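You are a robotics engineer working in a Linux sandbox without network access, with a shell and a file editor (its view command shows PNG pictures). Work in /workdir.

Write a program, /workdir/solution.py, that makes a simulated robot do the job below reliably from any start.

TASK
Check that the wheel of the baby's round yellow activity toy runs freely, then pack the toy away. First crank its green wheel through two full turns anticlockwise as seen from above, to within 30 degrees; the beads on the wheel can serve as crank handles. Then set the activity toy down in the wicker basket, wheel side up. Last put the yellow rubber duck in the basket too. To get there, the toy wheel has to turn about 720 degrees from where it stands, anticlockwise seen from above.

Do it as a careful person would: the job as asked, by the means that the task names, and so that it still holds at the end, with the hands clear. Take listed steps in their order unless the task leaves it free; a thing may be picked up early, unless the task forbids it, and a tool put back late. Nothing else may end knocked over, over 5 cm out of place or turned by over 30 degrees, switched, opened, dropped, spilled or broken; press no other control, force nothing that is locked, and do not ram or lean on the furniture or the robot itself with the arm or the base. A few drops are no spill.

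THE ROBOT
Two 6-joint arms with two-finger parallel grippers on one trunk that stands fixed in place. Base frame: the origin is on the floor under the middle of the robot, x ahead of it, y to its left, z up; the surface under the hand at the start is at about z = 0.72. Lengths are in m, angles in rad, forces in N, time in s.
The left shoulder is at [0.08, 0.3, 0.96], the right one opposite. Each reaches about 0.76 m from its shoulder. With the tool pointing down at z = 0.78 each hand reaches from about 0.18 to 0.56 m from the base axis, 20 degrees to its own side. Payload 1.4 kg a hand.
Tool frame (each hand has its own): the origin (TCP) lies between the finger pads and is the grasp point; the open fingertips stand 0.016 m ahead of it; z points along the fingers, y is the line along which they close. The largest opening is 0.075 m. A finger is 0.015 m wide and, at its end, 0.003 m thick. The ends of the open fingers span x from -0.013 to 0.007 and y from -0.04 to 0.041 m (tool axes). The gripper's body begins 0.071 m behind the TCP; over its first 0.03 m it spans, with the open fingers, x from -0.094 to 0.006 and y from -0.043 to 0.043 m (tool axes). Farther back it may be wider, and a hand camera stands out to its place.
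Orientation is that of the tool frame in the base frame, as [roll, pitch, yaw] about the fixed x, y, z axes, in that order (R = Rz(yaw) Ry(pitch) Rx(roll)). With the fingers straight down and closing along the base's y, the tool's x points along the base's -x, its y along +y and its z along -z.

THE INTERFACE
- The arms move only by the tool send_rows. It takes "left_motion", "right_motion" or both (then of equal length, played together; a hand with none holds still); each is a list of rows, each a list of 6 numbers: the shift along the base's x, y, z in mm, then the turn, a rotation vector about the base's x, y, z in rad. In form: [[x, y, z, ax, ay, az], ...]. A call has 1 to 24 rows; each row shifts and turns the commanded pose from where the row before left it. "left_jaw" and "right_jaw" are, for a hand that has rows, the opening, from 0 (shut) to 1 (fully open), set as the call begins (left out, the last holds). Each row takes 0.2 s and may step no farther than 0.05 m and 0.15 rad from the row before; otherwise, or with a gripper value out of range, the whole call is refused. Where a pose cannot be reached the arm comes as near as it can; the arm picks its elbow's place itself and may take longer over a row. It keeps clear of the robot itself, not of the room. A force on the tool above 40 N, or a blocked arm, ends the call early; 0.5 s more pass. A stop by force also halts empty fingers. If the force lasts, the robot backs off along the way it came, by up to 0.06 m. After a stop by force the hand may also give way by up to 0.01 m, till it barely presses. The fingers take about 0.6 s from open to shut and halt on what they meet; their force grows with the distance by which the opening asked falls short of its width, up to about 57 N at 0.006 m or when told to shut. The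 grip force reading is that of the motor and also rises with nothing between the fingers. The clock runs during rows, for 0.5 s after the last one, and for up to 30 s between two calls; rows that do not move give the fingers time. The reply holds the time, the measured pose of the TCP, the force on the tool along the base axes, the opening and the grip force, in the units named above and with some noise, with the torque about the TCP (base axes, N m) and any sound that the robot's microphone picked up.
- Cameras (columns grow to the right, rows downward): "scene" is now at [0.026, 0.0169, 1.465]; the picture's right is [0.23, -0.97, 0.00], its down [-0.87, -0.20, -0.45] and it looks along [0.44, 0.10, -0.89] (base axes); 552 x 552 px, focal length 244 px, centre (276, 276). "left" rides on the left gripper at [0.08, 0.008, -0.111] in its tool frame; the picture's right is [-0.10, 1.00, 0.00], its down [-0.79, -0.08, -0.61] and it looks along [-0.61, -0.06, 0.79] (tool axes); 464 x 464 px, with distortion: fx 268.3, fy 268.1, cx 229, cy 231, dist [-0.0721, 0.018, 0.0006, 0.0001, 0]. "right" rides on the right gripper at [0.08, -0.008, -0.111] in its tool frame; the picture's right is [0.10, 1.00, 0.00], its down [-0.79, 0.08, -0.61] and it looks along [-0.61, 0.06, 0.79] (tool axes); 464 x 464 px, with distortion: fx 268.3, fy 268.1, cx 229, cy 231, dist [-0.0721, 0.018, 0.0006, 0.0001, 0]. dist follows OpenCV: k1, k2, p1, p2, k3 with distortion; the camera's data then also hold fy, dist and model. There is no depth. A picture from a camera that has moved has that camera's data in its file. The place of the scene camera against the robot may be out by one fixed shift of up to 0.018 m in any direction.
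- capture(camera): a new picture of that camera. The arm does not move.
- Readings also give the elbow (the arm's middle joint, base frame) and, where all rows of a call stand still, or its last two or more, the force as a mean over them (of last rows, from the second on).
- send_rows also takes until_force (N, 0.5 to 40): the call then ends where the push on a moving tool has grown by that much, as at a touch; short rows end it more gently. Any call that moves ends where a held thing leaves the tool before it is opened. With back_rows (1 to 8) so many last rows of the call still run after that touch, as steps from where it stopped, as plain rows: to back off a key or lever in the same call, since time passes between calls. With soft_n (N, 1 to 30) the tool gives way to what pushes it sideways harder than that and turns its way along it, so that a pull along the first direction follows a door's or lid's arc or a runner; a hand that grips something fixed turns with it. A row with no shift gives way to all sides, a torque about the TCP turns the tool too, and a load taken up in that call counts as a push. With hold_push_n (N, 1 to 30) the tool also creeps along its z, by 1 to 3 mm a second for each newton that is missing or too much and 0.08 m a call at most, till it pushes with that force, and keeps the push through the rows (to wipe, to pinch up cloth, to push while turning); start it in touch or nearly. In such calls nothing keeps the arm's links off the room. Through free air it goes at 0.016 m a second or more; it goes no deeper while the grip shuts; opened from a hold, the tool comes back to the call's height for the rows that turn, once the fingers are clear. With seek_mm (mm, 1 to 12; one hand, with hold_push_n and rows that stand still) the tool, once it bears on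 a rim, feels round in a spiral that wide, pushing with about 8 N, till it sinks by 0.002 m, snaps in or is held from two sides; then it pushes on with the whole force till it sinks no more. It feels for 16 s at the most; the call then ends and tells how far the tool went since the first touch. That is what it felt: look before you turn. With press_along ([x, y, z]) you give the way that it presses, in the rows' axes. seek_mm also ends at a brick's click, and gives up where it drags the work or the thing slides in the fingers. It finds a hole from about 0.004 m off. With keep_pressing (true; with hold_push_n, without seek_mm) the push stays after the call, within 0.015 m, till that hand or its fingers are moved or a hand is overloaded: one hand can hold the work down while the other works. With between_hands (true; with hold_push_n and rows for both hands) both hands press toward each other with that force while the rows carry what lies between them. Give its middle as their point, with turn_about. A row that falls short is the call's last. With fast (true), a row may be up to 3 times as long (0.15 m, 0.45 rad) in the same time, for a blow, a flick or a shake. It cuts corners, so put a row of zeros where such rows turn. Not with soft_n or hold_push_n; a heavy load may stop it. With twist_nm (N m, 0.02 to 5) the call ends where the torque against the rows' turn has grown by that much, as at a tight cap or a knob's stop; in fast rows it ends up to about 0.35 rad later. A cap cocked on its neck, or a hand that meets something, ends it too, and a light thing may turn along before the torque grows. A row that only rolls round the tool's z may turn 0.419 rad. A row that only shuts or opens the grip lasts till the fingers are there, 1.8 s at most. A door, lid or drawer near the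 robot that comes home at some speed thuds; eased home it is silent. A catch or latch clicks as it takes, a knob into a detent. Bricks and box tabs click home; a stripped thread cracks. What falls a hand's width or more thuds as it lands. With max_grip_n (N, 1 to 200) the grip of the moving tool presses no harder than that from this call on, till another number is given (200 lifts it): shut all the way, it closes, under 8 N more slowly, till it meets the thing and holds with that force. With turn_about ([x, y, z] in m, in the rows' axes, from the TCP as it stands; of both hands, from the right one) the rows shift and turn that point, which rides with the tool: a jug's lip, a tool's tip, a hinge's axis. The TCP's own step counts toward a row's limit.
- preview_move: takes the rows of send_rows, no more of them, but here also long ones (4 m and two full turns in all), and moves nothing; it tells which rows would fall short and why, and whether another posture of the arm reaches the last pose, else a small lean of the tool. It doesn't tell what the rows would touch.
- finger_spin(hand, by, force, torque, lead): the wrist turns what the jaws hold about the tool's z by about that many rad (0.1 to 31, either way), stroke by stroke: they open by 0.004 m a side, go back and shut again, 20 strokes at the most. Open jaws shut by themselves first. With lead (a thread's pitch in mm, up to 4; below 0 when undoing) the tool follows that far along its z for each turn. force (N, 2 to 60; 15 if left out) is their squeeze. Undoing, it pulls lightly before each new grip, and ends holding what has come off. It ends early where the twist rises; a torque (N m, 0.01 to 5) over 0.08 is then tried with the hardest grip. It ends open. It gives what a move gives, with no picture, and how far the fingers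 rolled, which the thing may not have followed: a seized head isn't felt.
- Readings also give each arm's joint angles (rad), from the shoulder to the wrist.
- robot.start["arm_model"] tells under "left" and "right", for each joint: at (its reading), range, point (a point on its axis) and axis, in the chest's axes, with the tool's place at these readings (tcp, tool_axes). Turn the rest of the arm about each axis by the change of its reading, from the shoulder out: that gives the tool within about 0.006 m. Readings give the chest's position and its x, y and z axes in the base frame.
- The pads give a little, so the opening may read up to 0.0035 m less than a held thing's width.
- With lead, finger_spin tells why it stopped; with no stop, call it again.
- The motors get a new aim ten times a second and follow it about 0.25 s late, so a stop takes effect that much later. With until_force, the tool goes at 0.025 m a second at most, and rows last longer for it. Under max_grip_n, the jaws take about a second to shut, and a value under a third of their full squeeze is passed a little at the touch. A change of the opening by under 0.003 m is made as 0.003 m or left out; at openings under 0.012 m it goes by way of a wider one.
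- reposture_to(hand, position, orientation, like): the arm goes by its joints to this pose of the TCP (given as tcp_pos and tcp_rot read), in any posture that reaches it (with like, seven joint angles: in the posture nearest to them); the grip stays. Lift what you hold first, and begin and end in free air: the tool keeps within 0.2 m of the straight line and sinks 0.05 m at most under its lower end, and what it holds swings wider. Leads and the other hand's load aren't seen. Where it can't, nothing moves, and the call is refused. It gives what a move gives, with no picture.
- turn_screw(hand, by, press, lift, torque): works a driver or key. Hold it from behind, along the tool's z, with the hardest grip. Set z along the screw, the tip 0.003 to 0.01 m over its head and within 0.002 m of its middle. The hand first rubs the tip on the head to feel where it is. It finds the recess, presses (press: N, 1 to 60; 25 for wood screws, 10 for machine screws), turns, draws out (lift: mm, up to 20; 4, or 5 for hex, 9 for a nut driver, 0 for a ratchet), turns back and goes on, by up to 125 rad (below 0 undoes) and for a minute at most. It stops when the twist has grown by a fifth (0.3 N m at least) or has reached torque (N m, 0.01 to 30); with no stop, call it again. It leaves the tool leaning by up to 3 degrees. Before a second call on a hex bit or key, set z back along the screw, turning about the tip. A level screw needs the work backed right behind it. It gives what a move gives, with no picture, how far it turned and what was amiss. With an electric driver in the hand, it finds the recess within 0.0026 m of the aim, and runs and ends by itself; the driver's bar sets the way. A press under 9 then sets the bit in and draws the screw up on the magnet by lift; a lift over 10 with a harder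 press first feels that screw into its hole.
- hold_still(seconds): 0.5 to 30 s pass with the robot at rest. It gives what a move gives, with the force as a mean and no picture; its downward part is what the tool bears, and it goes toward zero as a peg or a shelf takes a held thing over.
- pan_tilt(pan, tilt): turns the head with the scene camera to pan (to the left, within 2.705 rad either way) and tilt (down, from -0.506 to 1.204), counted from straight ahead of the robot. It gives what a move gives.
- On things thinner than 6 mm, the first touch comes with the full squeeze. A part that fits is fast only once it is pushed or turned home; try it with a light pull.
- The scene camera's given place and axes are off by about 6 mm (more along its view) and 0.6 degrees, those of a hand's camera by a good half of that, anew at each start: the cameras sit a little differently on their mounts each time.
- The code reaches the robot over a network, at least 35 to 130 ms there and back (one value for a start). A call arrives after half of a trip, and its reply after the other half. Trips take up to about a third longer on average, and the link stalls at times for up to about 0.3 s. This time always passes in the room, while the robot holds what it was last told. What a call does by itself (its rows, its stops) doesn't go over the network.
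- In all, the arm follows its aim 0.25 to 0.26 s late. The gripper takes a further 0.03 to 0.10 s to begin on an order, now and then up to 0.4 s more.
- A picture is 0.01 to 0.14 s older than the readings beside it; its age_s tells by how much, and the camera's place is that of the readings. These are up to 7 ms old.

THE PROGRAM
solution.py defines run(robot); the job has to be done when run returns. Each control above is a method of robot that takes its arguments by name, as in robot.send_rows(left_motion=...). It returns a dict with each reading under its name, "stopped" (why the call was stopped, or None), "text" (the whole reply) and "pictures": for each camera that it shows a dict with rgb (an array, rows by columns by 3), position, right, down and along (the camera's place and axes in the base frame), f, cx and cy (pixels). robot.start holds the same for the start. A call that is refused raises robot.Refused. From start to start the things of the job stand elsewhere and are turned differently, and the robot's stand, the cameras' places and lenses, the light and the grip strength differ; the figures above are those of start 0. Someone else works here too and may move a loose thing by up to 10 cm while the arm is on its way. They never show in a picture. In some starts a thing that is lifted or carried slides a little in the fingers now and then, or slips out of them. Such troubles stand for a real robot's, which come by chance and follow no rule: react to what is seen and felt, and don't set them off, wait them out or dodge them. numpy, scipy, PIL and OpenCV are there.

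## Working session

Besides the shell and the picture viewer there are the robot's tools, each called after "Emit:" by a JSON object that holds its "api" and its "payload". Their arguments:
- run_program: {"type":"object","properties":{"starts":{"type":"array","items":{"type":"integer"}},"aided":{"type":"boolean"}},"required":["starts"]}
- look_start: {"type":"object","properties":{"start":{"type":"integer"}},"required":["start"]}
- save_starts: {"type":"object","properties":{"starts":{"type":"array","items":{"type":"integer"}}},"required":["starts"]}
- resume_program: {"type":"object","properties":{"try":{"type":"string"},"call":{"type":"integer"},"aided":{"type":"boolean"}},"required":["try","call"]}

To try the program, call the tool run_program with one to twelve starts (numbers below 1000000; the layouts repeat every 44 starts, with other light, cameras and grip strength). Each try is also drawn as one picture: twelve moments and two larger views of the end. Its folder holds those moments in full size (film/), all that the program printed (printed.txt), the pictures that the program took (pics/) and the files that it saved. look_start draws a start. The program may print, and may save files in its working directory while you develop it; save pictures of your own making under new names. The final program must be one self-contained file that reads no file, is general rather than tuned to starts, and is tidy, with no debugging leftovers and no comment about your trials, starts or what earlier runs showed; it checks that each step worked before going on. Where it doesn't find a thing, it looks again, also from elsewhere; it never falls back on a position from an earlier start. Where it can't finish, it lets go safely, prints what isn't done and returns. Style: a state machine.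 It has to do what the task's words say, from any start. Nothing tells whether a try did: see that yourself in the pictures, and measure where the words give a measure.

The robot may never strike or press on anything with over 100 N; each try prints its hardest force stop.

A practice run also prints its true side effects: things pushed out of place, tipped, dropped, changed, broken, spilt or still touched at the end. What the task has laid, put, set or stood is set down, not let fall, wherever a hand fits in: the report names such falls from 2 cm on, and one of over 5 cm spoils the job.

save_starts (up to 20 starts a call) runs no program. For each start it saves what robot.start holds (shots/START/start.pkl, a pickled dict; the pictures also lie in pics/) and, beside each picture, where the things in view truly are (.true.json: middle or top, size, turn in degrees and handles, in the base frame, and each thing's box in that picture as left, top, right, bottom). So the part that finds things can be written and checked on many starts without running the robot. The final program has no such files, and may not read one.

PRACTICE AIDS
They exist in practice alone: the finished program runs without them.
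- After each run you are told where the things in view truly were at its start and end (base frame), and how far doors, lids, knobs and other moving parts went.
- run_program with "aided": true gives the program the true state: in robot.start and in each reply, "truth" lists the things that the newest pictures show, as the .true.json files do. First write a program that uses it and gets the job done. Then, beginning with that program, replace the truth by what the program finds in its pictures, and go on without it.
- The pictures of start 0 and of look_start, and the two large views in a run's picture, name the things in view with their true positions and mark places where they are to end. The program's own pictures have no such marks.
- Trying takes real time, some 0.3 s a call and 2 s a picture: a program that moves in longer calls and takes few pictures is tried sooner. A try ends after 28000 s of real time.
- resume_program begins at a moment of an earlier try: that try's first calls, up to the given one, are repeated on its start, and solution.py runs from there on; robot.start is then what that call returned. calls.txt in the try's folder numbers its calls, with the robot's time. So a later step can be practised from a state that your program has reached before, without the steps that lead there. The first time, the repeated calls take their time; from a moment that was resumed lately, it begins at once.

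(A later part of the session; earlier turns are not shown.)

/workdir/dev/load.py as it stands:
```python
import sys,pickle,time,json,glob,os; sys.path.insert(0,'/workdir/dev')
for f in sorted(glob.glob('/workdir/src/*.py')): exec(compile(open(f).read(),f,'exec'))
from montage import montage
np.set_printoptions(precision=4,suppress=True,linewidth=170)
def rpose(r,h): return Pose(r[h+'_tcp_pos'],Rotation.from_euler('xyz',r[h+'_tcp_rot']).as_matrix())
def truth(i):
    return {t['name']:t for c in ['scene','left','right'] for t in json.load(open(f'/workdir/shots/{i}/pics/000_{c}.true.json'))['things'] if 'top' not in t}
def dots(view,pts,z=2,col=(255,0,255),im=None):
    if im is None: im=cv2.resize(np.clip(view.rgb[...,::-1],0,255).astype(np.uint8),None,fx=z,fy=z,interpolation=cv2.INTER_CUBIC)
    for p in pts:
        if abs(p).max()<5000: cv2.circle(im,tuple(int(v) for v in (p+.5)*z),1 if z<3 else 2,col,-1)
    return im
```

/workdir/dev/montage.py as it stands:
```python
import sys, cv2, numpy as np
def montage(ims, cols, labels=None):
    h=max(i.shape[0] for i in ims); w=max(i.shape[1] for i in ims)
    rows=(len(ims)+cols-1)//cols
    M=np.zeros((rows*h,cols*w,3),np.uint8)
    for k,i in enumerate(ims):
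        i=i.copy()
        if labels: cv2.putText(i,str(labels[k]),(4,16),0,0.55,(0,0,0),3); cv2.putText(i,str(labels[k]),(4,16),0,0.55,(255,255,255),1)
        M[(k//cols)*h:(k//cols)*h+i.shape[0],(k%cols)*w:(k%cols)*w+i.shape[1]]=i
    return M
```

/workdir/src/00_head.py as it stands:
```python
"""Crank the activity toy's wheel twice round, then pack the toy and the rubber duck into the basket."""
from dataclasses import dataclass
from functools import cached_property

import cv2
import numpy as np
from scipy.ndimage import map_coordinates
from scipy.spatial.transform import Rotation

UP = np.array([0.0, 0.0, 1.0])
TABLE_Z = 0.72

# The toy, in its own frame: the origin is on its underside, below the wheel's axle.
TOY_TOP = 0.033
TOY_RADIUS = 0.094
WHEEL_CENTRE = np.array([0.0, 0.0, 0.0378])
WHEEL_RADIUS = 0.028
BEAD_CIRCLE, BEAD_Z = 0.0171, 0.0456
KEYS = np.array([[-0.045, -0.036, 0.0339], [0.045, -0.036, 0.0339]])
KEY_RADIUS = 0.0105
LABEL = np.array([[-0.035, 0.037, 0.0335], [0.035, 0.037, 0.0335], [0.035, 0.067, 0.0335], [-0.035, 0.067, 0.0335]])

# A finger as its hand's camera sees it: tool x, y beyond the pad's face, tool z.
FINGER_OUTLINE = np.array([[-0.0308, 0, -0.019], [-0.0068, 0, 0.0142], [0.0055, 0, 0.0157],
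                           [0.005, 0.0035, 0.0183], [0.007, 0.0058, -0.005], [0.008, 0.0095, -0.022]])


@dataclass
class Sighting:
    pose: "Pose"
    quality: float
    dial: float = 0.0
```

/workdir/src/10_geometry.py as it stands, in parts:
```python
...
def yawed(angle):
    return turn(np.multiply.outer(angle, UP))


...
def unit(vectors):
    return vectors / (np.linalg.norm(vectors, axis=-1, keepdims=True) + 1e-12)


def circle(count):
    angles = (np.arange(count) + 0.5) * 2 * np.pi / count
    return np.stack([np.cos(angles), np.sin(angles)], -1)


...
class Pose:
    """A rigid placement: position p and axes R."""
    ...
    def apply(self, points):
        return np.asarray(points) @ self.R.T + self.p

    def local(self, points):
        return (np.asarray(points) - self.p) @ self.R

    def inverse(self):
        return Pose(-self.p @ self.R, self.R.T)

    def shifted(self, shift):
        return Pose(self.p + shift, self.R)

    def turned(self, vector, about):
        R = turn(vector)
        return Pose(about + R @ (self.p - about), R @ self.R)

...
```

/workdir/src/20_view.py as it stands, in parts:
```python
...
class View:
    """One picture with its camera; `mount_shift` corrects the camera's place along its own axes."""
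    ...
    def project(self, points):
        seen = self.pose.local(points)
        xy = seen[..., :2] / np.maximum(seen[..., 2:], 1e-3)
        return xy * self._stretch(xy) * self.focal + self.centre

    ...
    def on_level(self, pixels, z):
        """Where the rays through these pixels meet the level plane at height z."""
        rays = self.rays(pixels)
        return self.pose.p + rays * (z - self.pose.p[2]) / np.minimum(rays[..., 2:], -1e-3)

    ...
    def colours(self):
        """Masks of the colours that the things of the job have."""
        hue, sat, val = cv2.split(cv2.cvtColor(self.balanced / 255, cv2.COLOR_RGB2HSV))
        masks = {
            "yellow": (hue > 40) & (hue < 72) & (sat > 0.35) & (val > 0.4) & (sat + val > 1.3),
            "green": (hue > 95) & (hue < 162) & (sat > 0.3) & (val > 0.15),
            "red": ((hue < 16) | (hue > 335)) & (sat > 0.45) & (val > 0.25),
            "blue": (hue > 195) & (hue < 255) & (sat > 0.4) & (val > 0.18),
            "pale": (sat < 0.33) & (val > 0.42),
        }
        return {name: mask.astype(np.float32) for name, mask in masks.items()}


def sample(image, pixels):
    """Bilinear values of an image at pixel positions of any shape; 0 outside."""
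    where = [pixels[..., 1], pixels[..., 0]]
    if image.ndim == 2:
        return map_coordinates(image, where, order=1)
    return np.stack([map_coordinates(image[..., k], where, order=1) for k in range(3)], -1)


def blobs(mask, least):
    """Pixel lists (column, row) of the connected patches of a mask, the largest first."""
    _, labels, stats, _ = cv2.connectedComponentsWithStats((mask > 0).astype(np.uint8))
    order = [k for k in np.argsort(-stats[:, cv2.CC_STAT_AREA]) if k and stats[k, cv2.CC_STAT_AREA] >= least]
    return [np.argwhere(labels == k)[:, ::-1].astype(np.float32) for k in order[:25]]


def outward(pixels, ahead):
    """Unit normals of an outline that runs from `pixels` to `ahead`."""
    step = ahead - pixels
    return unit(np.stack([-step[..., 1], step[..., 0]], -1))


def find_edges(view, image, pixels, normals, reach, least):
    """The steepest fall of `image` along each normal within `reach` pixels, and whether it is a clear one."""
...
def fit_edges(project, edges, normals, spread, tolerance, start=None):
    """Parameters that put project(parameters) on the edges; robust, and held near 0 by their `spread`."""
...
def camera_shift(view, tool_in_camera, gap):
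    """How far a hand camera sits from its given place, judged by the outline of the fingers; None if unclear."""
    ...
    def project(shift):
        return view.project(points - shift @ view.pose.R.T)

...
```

View /workdir/view/m0.png

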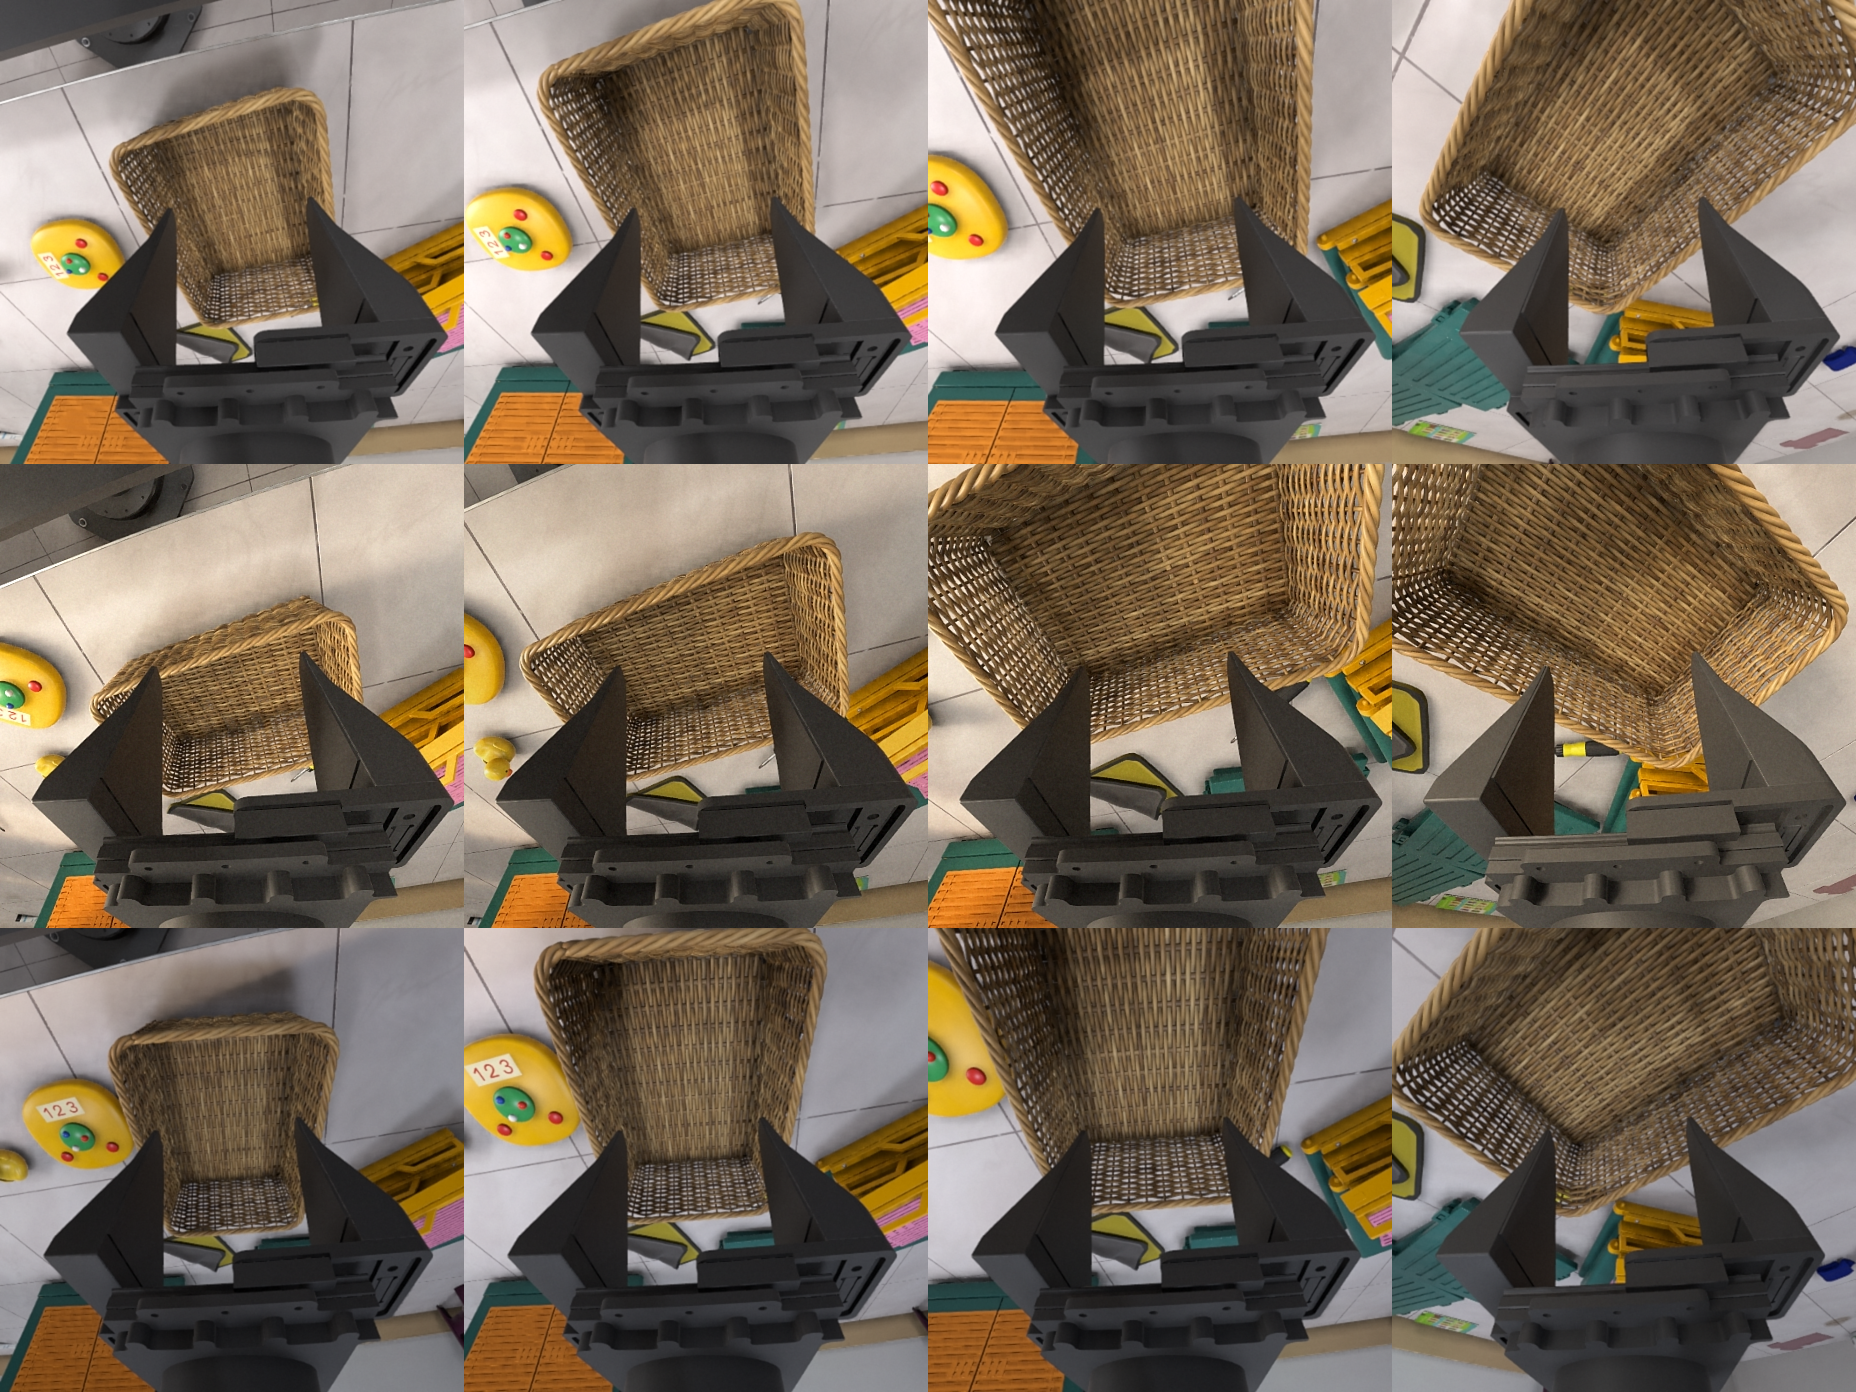

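```bash
cd /workdir && cat > src/40_basket.py <<'E'
# ---------------------------------------------------------------- seeing the basket

def rounded_box(half, corner, spacing):
    """Points, anticlockwise, round a level rectangle with rounded corners."""
    ways, points = np.array([[1, 0], [0, 1], [-1, 0], [0, -1], [1, 0], [0, 1]]), []
    for k in range(4):
        first, last = (ways[k] + ways[k + 1]) * (half - corner), (ways[k + 2] + ways[k + 1]) * (half - corner)
        points += list(first + corner * circle(12)[3 * k:3 * k + 3])
        points += list(np.linspace(first, last, int(2 * half[k % 2] / spacing)) + corner * ways[k + 1])
    return np.c_[points, np.zeros(len(points))]


def basket_outline(eye):
    """The basket's outline seen from `eye`: points, and points a little further on."""
    rim = rounded_box(RIM_HALF - RIM_TUBE, RIM_CORNER - RIM_TUBE, 0.012) + (BASKET_HEIGHT - RIM_TUBE) * UP
    foot = rounded_box(FOOT_HALF, FOOT_CORNER, 0.012)
    along = [unit(np.roll(loop, -1, 0) - np.roll(loop, 1, 0)) for loop in (rim, foot)]
    points = np.r_[rim + RIM_TUBE * unit(np.cross(along[0], eye - rim)), foot]
    flat = ((points - eye)[:, :2] / (eye - points)[:, 2:]).astype(np.float32)
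    hull = cv2.convexHull(flat)
    outer = np.array([cv2.pointPolygonTest(hull, point.tolist(), True) < 0.002 for point in flat])
    return points[outer], (points + 1e-3 * np.concatenate(along))[outer]


def match_basket(view, centre, reach, yaws):
    """The basket's best place on the table within `reach` of a centre: (score, pose)."""
    steps = np.linspace(-reach, reach, 13)
    shifts = np.stack(np.meshgrid(steps, steps, [0.0]), -1).reshape(-1, 1, 3)
    evidence = view.colours["wicker"] - view.colours["pale"]
    best = (-np.inf, None)
    for yaw in yaws:
        pose = Pose([centre[0], centre[1], TABLE_Z], yawed(yaw))
        outline = basket_outline(pose.local(view.pose.p))[0][::2]
        out = unit(outline * [1, 1, 0])
        inside, outside = (sum(sample(evidence, view.project(pose.apply(outline + side * step * out) + shifts)).mean(1)
                               for step in (0.012, 0.03)) for side in (-1, 1))
        score = (inside - outside) / 4
        if score.max() > best[0]:
            best = score.max(), pose.shifted(shifts[score.argmax(), 0])
    return best


def refine_basket(view, guess, spread):
    """Fit the basket's outline to the picture; `spread` is how far the camera may be off, in m and rad."""
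    red, _, blue = cv2.split(view.balanced)
    warmth = (red - blue) / (red + blue + 30)
    size = view.focal[0] / np.linalg.norm(guess.p + BASKET_HEIGHT * UP - view.pose.p) / 1000
    x = np.zeros(6)

    def moved(x):
        return (guess * Pose([x[0], x[1], 0], yawed(x[2]))).shifted(x[3] * UP).turned([x[4], x[5], 0], view.pose.p)

    for reach in (max(4, 18 * size), max(3, 8 * size), 3, 2):
        pose = moved(x)
        points, ahead = basket_outline(pose.local(view.pose.p))
        pixels = view.project(pose.apply(points))
        normals = outward(pixels, view.project(pose.apply(ahead)))
        edges, clear = find_edges(view, warmth, pixels, normals, reach, 0.08)
        clear &= (sample(view.colours["pale"], edges + 3 * normals) > 0.5)
        clear &= (sample(view.colours["wicker"], edges - 2 * normals) > 0.3)
        if clear.sum() < 20:
            return None
        x, miss, doubt = fit_edges(lambda x: view.project(moved(x).apply(points[clear])), edges[clear], normals[clear],
                                   [0.03, 0.03, 0.2, spread[0], spread[1], spread[1]], max(reach / 4, 0.8), x)
    return Sighting(moved(x), (abs(miss) < 1.5).sum() / len(points))


def see_basket(view):
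    """The basket anywhere in a picture, or None."""
    wicker = cv2.morphologyEx(view.colours["wicker"], cv2.MORPH_OPEN, np.ones((3, 3), np.uint8))
    centres = [view.on_level(blob.mean(0), TABLE_Z + 0.09) for blob in blobs(wicker, 1200)[:4]]
    guesses = [match_basket(view, centre, 0.09, np.radians(np.arange(0, 180, 10)))
               for centre in centres if np.hypot(*centre[:2]) < 1.0]
    score, pose = max(guesses, key=lambda guess: guess[0], default=(0, None))
    return refine_basket(view, pose, (0.015, 0.01)) if score > 0.4 else None


E
python3 - <<'E'
import re
s=open('/workdir/src/00_head.py').read()
s=s.replace('''# A finger as''','''# The basket: the origin is on its underside, in the middle, and x runs along its length.
BASKET_HEIGHT, BASKET_FLOOR = 0.13, 0.008
RIM_HALF, RIM_CORNER, RIM_TUBE = np.array([0.18, 0.125]), 0.03, 0.008
FOOT_HALF, FOOT_CORNER = np.array([0.1575, 0.1025]), 0.02
FLOOR_HALF = np.array([0.151, 0.096])

# The duck as ellipsoids (centre, radii): head, beak, body, rump, wings. The origin is on its underside, x ahead.
DUCK = np.array([[0.0161, 0, 0.0542, 0.0214, 0.0215, 0.0208], [0.0354, 0, 0.0517, 0.0076, 0.0148, 0.0046],
                 [-0.0045, 0, 0.0194, 0.0356, 0.0341, 0.0231], [-0.0236, 0, 0.0235, 0.0193, 0.0284, 0.0173],
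                 [-0.0004, 0.0325, 0.0251, 0.0139, 0.0031, 0.0104], [-0.0004, -0.0325, 0.0251, 0.0139, 0.0031, 0.0104]])
DUCK_HEAD, DUCK_MIDDLE = DUCK[0, :3], np.array([0.0, 0.0, 0.031])

# A finger as''')
open('/workdir/src/00_head.py','w').write(s)
s=open('/workdir/src/20_view.py').read()
s=s.replace('''            "pale": (sat < 0.33) & (val > 0.42),
''','''            "pale": (sat < 0.33) & (val > 0.42),
            "wicker": (hue > 15) & (hue < 50) & (sat > 0.25) & (sat + val < 1.5) & (val > 0.1),
''')
open('/workdir/src/20_view.py','w').write(s)
E
cat > dev/t_basket.py <<'E'
exec(open('/workdir/dev/load.py').read())
ims=[]
for i in range(20):
    d=pickle.load(open(f'shots/{i}/start.pkl','rb')); v=View(d['pictures']['scene']); t0=time.time(); b=see_basket(v); T=truth(i)['wicker basket']
    if b is None: print(i,None); continue
    print(i,'%.2fs'%(time.time()-t0),((b.pose.p-[*T['centre'][:2],.72])*1000).round(1),round((np.degrees(b.pose.yaw)-T['yaw']+90)%180-90,1),round(np.degrees(b.pose.lean),1),round(b.quality,2))
    uv=v.project(b.pose.apply(basket_outline(b.pose.local(v.pose.p))[0])); c=(uv.mean(0)*2).astype(int); im=dots(v,uv)
    ims.append(im[c[1]-160:c[1]+160,c[0]-160:c[0]+160])
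cv2.imwrite('view/m0.png',montage(ims,5))
ims=[]
for s in (15,16,17):
    log=pickle.load(open(f'runs/004_start{s}/log.pkl','rb')); st=log[0][2]; T=truth(s)['wicker basket']
    tic=View(st['pictures']['left']).given.inverse()*rpose(st,'left')
    L=[l[2]['pictures']['left'] for l in log if 'left' in l[2].get('pictures',{})]
    sh=[camera_shift(View(p),tic,.075) for p in L]; print([None if x is None else (x*1000).round(1).tolist() for x in sh]); sh=np.median([x for x in sh if x is not None],0)
    for p in L[1:7]:
        v=View(p,sh); _,g=match_basket(v,T['centre'],.04,np.radians(T['yaw']+np.array([-5,0,5]))); b=refine_basket(v,g,(.01,.06))
        if b is None: print(None); continue
        tool=v.given*tic; P=b.pose.turned(np.cross(b.pose.R[:,2],UP),tool.p)
        print(s,((P.p-[*T['centre'][:2],.72])*1000).round(1),round((np.degrees(b.pose.yaw)-T['yaw']+90)%180-90,1),np.degrees(np.cross(b.pose.R[:,2],UP))[:2].round(1),round(b.quality,2))
        ims.append(cv2.resize(dots(v,v.project(b.pose.apply(basket_outline(b.pose.local(v.pose.p))[0])),z=3),None,fx=.25,fy=.25,interpolation=cv2.INTER_AREA))
cv2.imwrite('view/m1.png',montage(ims,6))
E
python3 dev/t_basket.py
```

```text
0 0.16s [ 6.6 -3.  -5.2] 0.1 0.2 0.65
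1 0.13s [-3.3 12.7  7.3] 0.0 0.0 0.5
2 0.12s [10.7 -4.2 -2.3] 0.1 0.1 0.68
3 0.12s [ 7.9 -2.6 16.3] 0.7 0.5 0.56
4 0.13s [-11.5   5.1  20.7] 1.5 0.3 0.67
5 0.13s [-26.   -1.1  12.5] 0.1 0.3 0.64
6 0.14s [-1.2  4.  -3.7] -0.7 0.5 0.67
7 0.13s [ 9.4 -3.6 -6.2] -0.1 0.2 0.59
8 0.13s [ 4.8 -7.8 26.7] 0.2 0.3 0.7
9 0.14s [-3.8 -8.8 17.8] -0.7 0.3 0.7
10 0.21s [1.  4.  4.4] -0.8 0.2 0.77
11 0.14s [-16.    5.2   4.8] -0.2 0.1 0.56
12 0.13s [ -5.8 -10.3   6.7] -0.3 0.0 0.6
13 0.12s [1.3 7.3 6.2] 0.0 0.5 0.77
14 0.20s [  5.8 -11.4   0.1] 0.1 0.1 0.68
15 0.13s [-4.4 -3.   8.5] 0.6 0.3 0.58
16 0.13s [-0.8  8.6  2.7] -0.1 0.4 0.73
17 0.13s [-9.7 -5.7 -8.6] -0.1 0.3 0.59
18 0.13s [  2.    2.5 -12.3] -0.2 0.2 0.57
19 0.13s [-1.4  9.8  3.3] -0.2 0.4 0.56
[[-6.5, -3.1, -1.8], [-6.5, -3.1, -2.0], [-6.4, -3.2, -1.6], [-6.6, -3.1, -1.9], [-6.6, -3.0, -2.3], [-6.5, -3.0, -2.0], None, None, [-6.5, -3.0, -2.1], [-6.5, -3.3, -1.7], [-6.5, -3.3, -1.7]]
15 [ 1.3  1.2 -4.3] 0.9 [0.2 1.7] 0.62
15 [ 3.3  0.2 -4.8] 0.8 [0.  1.3] 0.49
15 [ 0.7 -1.7 -4.8] 0.9 [-0.1  1.7] 0.71
15 [ 2.1 -2.3 -3.5] 0.8 [-0.   1.5] 0.5
15 [ 3.6  2.1 -2. ] 1.1 [0.2 1.8] 0.5
15 [ 0.4 -2.7 -1.2] 0.2 [-0.4  1.2] 0.48
[None, [0.6, -0.4, 6.9], [0.6, -0.7, 7.3], None, None, None, None, None, None, [0.6, -0.6, 7.2], [0.6, -0.5, 7.1]]
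16 [-6.7 -4.5 -0.8] 1.2 [0.4 3.3] 0.59
16 [24.9 -4.6 -3.7] 1.3 [ 0.2 -2.5] 0.49
16 [ 10.2 -22.7   8.3] 1.4 [-2.6 -1.1] 0.56
16 [ 0.2 -2.7 -2.4] 0.2 [2.1 2.1] 0.4
16 [ -6.4 -19.3 -10. ] -1.3 [-4.   4.3] 0.28
16 [ 1.1 -2.6 -2.4] 0.2 [2.1 1.8] 0.48
[[0.9, 1.3, 0.4], None, [0.9, 1.3, 0.8], [0.8, 1.3, 0.5], None, None, None, None, None, [0.9, 1.0, 1.1], [0.9, 0.9, 1.3]]
17 [ 2.3  0.9 -3.8] 0.5 [ 3.4 -3.3] 0.52
17 [-2.7 -2.9 -2.7] 0.0 [ 2.6 -3.3] 0.29
17 [ 1.8 -1.9 -3.1] 0.4 [ 2.4 -3.5] 0.49
17 [ 0.5 -1.6 -2.3] 0.3 [ 2.3 -3.5] 0.36
17 [-15.5  -5.9  -4.3] 0.6 [-0.3 -2.6] 0.36
17 [-36.4  -1.5  -8.6] -0.7 [-0.2  0.4] 0.23
```

View /workdir/view/m0.png

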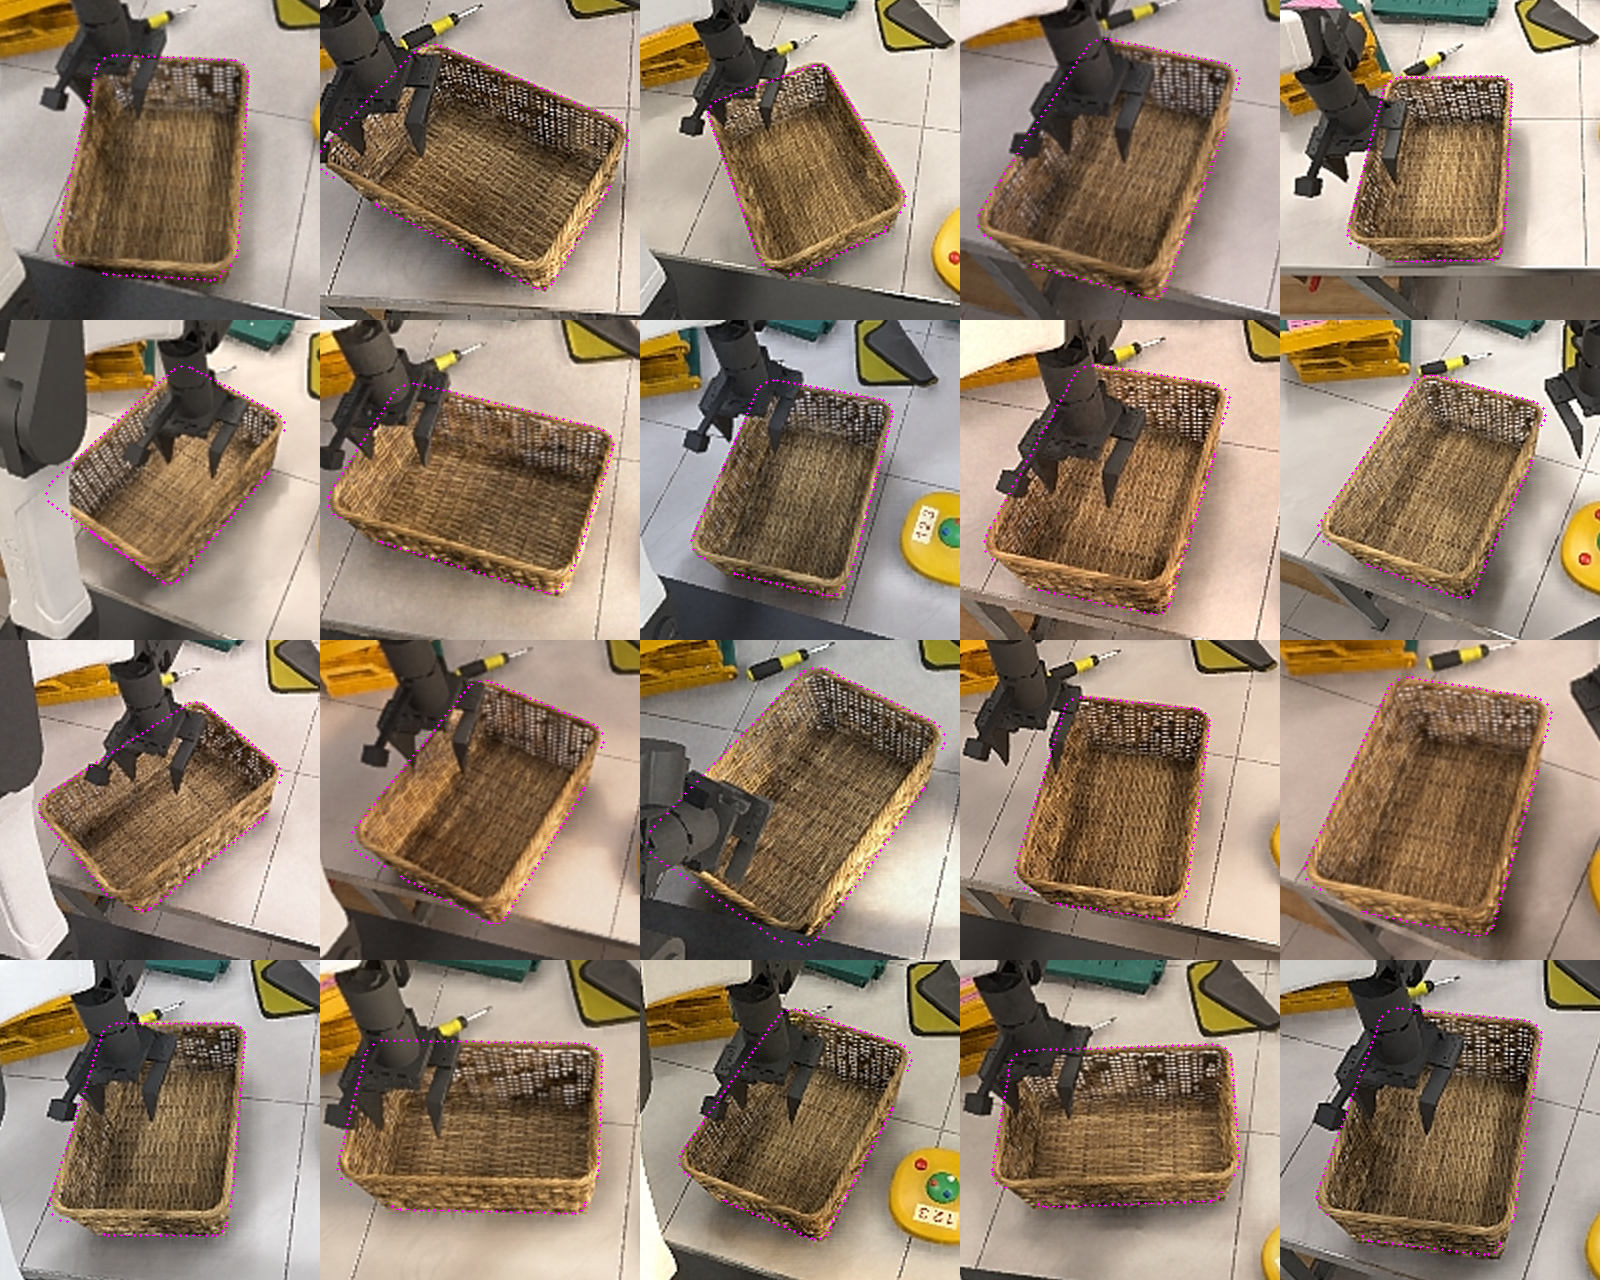

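View /workdir/view/m1.png

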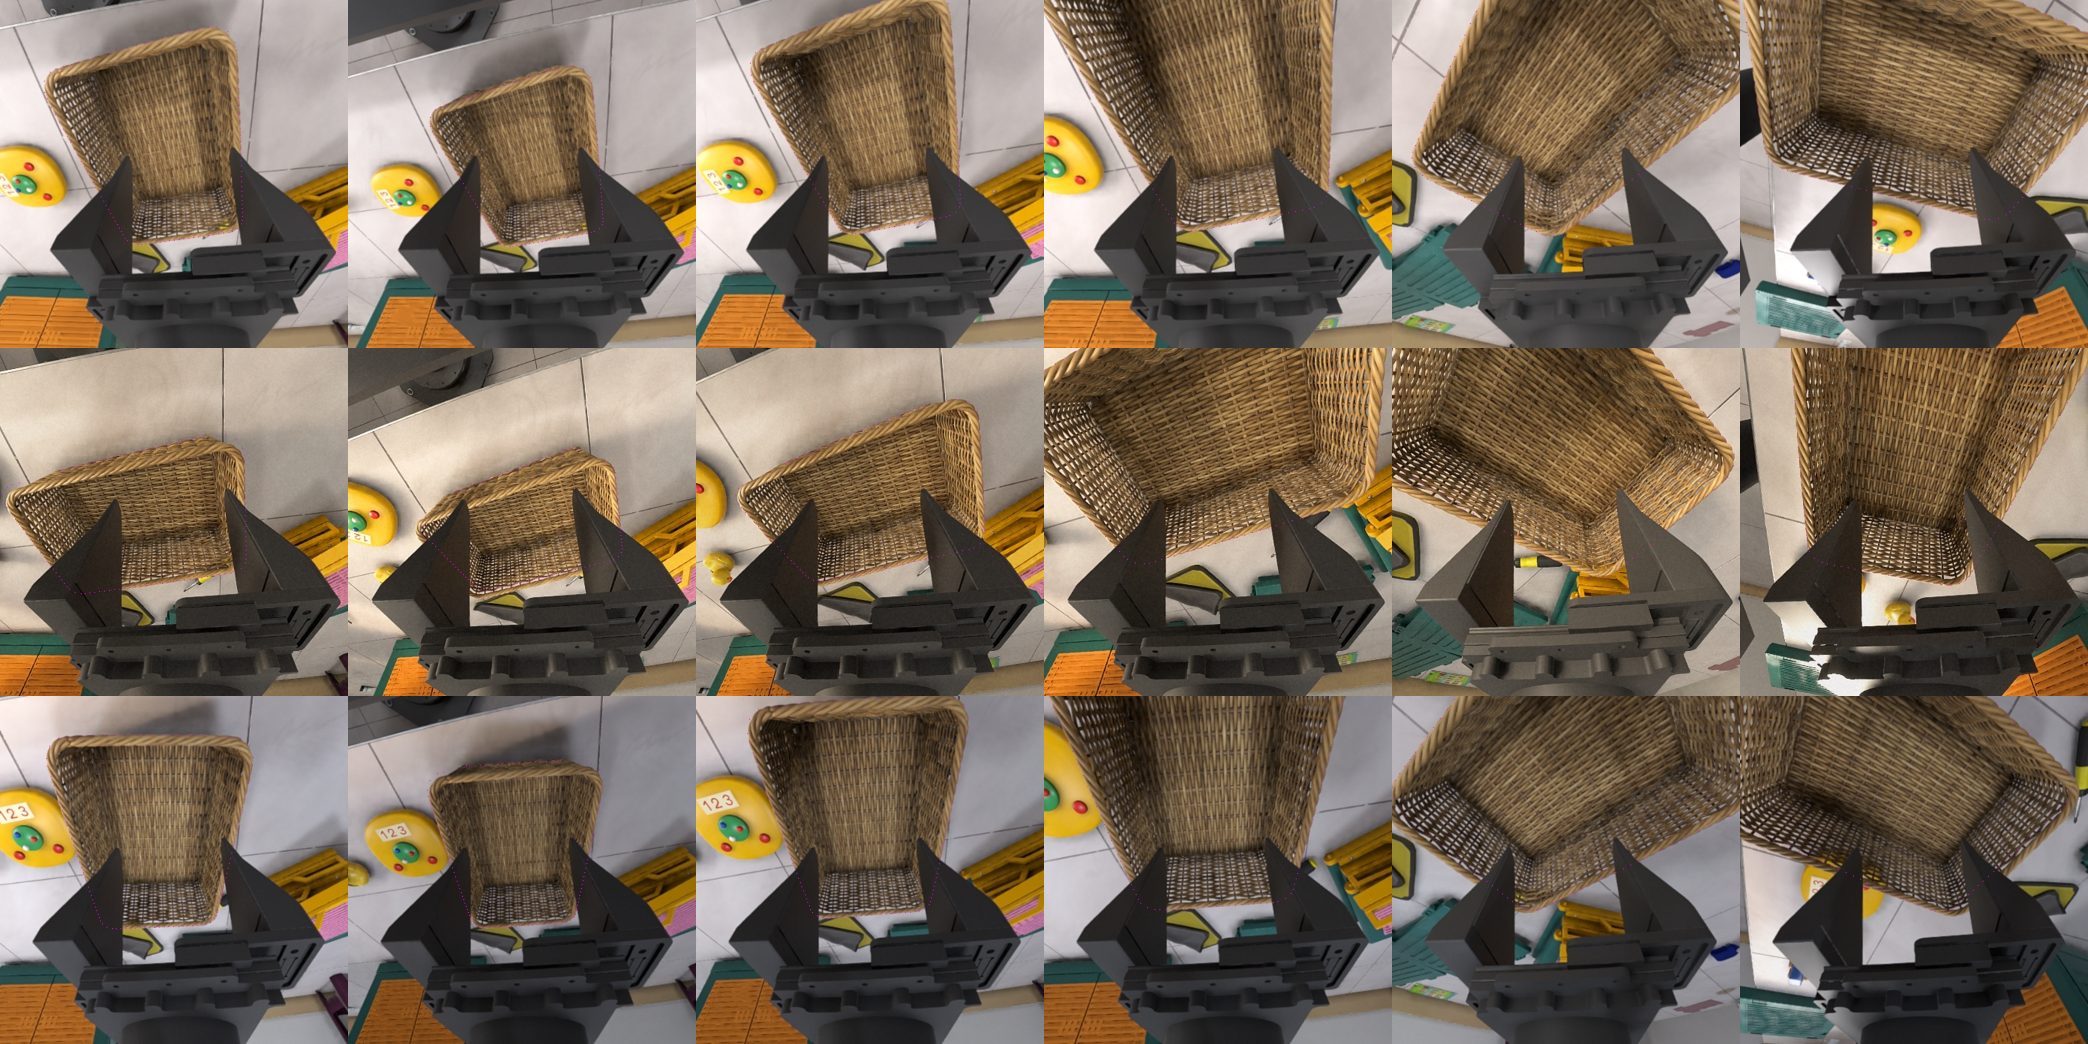

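```bash
cd /workdir && python3 - <<'E'
s=open('src/40_basket.py').read()
s=s.replace('''    warmth = (red - blue) / (red + blue + 30)
    size = view.focal[0] / np.linalg.norm(guess.p + BASKET_HEIGHT * UP - view.pose.p) / 1000
''','''    size = view.focal[0] / np.linalg.norm(guess.p + BASKET_HEIGHT * UP - view.pose.p) / 1000
    weave = cv2.getStructuringElement(cv2.MORPH_ELLIPSE, (2 * int(1 + 3 * size) + 1,) * 2)
    warmth = cv2.morphologyEx((red - blue) / (red + blue + 30), cv2.MORPH_CLOSE, weave)
''')
s=s.replace('''        clear &= (sample(view.colours["pale"], edges + 3 * normals) > 0.5)
        clear &= (sample(view.colours["wicker"], edges - 2 * normals) > 0.3)
''','''        clear &= sample(view.colours["pale"], edges + 3 * normals) > 0.5
        clear &= sample(view.colours["wicker"], edges - 2 * normals) > 0.3
''')
s=s.replace("for reach in (max(4, 18 * size), max(3, 8 * size), 3, 2):","for reach in (max(5, 24 * size), max(4, 14 * size), max(3, 6 * size), 3):")
open('src/40_basket.py','w').write(s)
E
cat > dev/basketba.py <<'E'
exec(open('/workdir/dev/load.py').read())
from scipy.optimize import least_squares
V=[]
for s in (15,16,17):
    log=pickle.load(open(f'runs/004_start{s}/log.pkl','rb')); st=log[0][2]; T=truth(s)['wicker basket']
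    tic=View(st['pictures']['left']).given.inverse()*rpose(st,'left')
    L=[l[2]['pictures']['left'] for l in log if 'left' in l[2].get('pictures',{})]
    sh=[camera_shift(View(p),tic,.075) for p in L]; sh=np.median([x for x in sh if x is not None],0)
    sk=np.radians({15:[0,1.6,0],16:[2.1,2,0],17:[2.4,-3.4,0]}[s])
    for p in L[1:7]:
        v=View(p,sh); tool=v.given*tic; v.pose=v.pose.turned(sk,tool.p); V.append((v,Pose([*T['centre'][:2],.72],yawed(np.radians(T['yaw']))),tool))
def edges(v,b):
    red,_,blue=cv2.split(v.balanced); w=cv2.morphologyEx((red - blue) / (red + blue + 30), cv2.MORPH_CLOSE, np.ones((7,7)))
    P,A=basket_outline(b.local(v.pose.p)); uv=v.project(b.apply(P)); N=outward(uv,v.project(b.apply(A))); e,ok=find_edges(v,w,uv,N,5,.08)
    ok&=sample(v.colours['pale'],e+3*N)>.5
    sc=np.linalg.norm(b.apply(P)-v.pose.p,axis=1)/v.focal[0]
    return P[ok],(((e-uv)*N).sum(1)*sc)[ok]
def show():
    R=[]
    for v,g,tool in V:
        b=refine_basket(v,g,(.01,.03)); P=b.pose.turned(np.cross(b.pose.R[:,2],UP),tool.p)
        print(((P.p-g.p)*1000).round(1),np.degrees(np.cross(b.pose.R[:,2],UP))[:2].round(1),round(b.quality,2)); R.append(np.c_[edges(v,b.pose)])
    R=np.concatenate(R); R[:,:2]=abs(R[:,:2]); 
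    for nm,m in (('rim',R[:,2]>.05),('foot',R[:,2]<.05)):
        Q=R[m]; a=np.degrees(np.arctan2(Q[:,1],Q[:,0]))
        print(nm,[(lo,round(np.median(Q[(a>=lo)&(a<lo+5),3])*1000,1)) for lo in range(0,90,5) if ((a>=lo)&(a<lo+5)).sum()>1])
show()
E
python3 dev/basketba.py | sed 's/np.float64//g'
```

```text
[ 1.2  1.1 -4.4] [0.1 0.1] 0.62
[ 3.2  0.4 -5. ] [ 0.1 -0.2] 0.48
[ 0.6 -1.4 -5. ] [-0.   0.1] 0.71
[ 1.6 -2.1 -3.5] [ 0.1 -0. ] 0.48
[ 3.6  2.5 -2. ] [0.3 0.2] 0.48
[ 0.1 -2.9 -1.3] [-0.5 -0.3] 0.49
[-6.1 -4.1 -1.2] [-1.6  1.2] 0.59
[-3.3 -7.6 -2.6] [-1.1  0.3] 0.53
[-4.2 -4.4 -4.6] [-0.3  1. ] 0.6
[ 0.4 -2.9 -2.4] [-0.   0.1] 0.41
[ 0.1  1.4 -0.7] [0.1 1. ] 0.36
[ 0.3 -3.2 -2.6] [-0.1  0.1] 0.5
[ 2.5  0.2 -3.7] [0.9 0.1] 0.49
[ 4.8 -3.1 -2.7] [ 0.2 -0.5] 0.33
[ 2.  -1.2 -3.2] [ 0.2 -0.1] 0.48
[ 0.9 -1.8 -2.4] [-0.2 -0.2] 0.36
[ 0.7  2.8 -0.9] [1.  0.5] 0.43
[-1.6 -2.  -4.8] [-0.8 -0.2] 0.41
rim [(0, (-0.1)), (5, (0.1)), (10, (0.1)), (15, (-0.1)), (20, (0.2)), (25, (-0.0)), (30, (-1.4)), (35, (-0.6)), (40, (-0.2)), (45, (0.3)), (50, (0.0)), (55, (-0.2)), (60, (0.2)), (65, (0.2)), (70, (0.0)), (75, (-0.2)), (80, (-0.0)), (85, (0.2))]
foot [(35, (0.2)), (40, (0.5)), (45, (-0.7)), (50, (0.4)), (55, (0.3)), (60, (-0.8)), (65, (-0.0)), (70, (0.3)), (80, (0.1)), (85, (-0.6))]
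```

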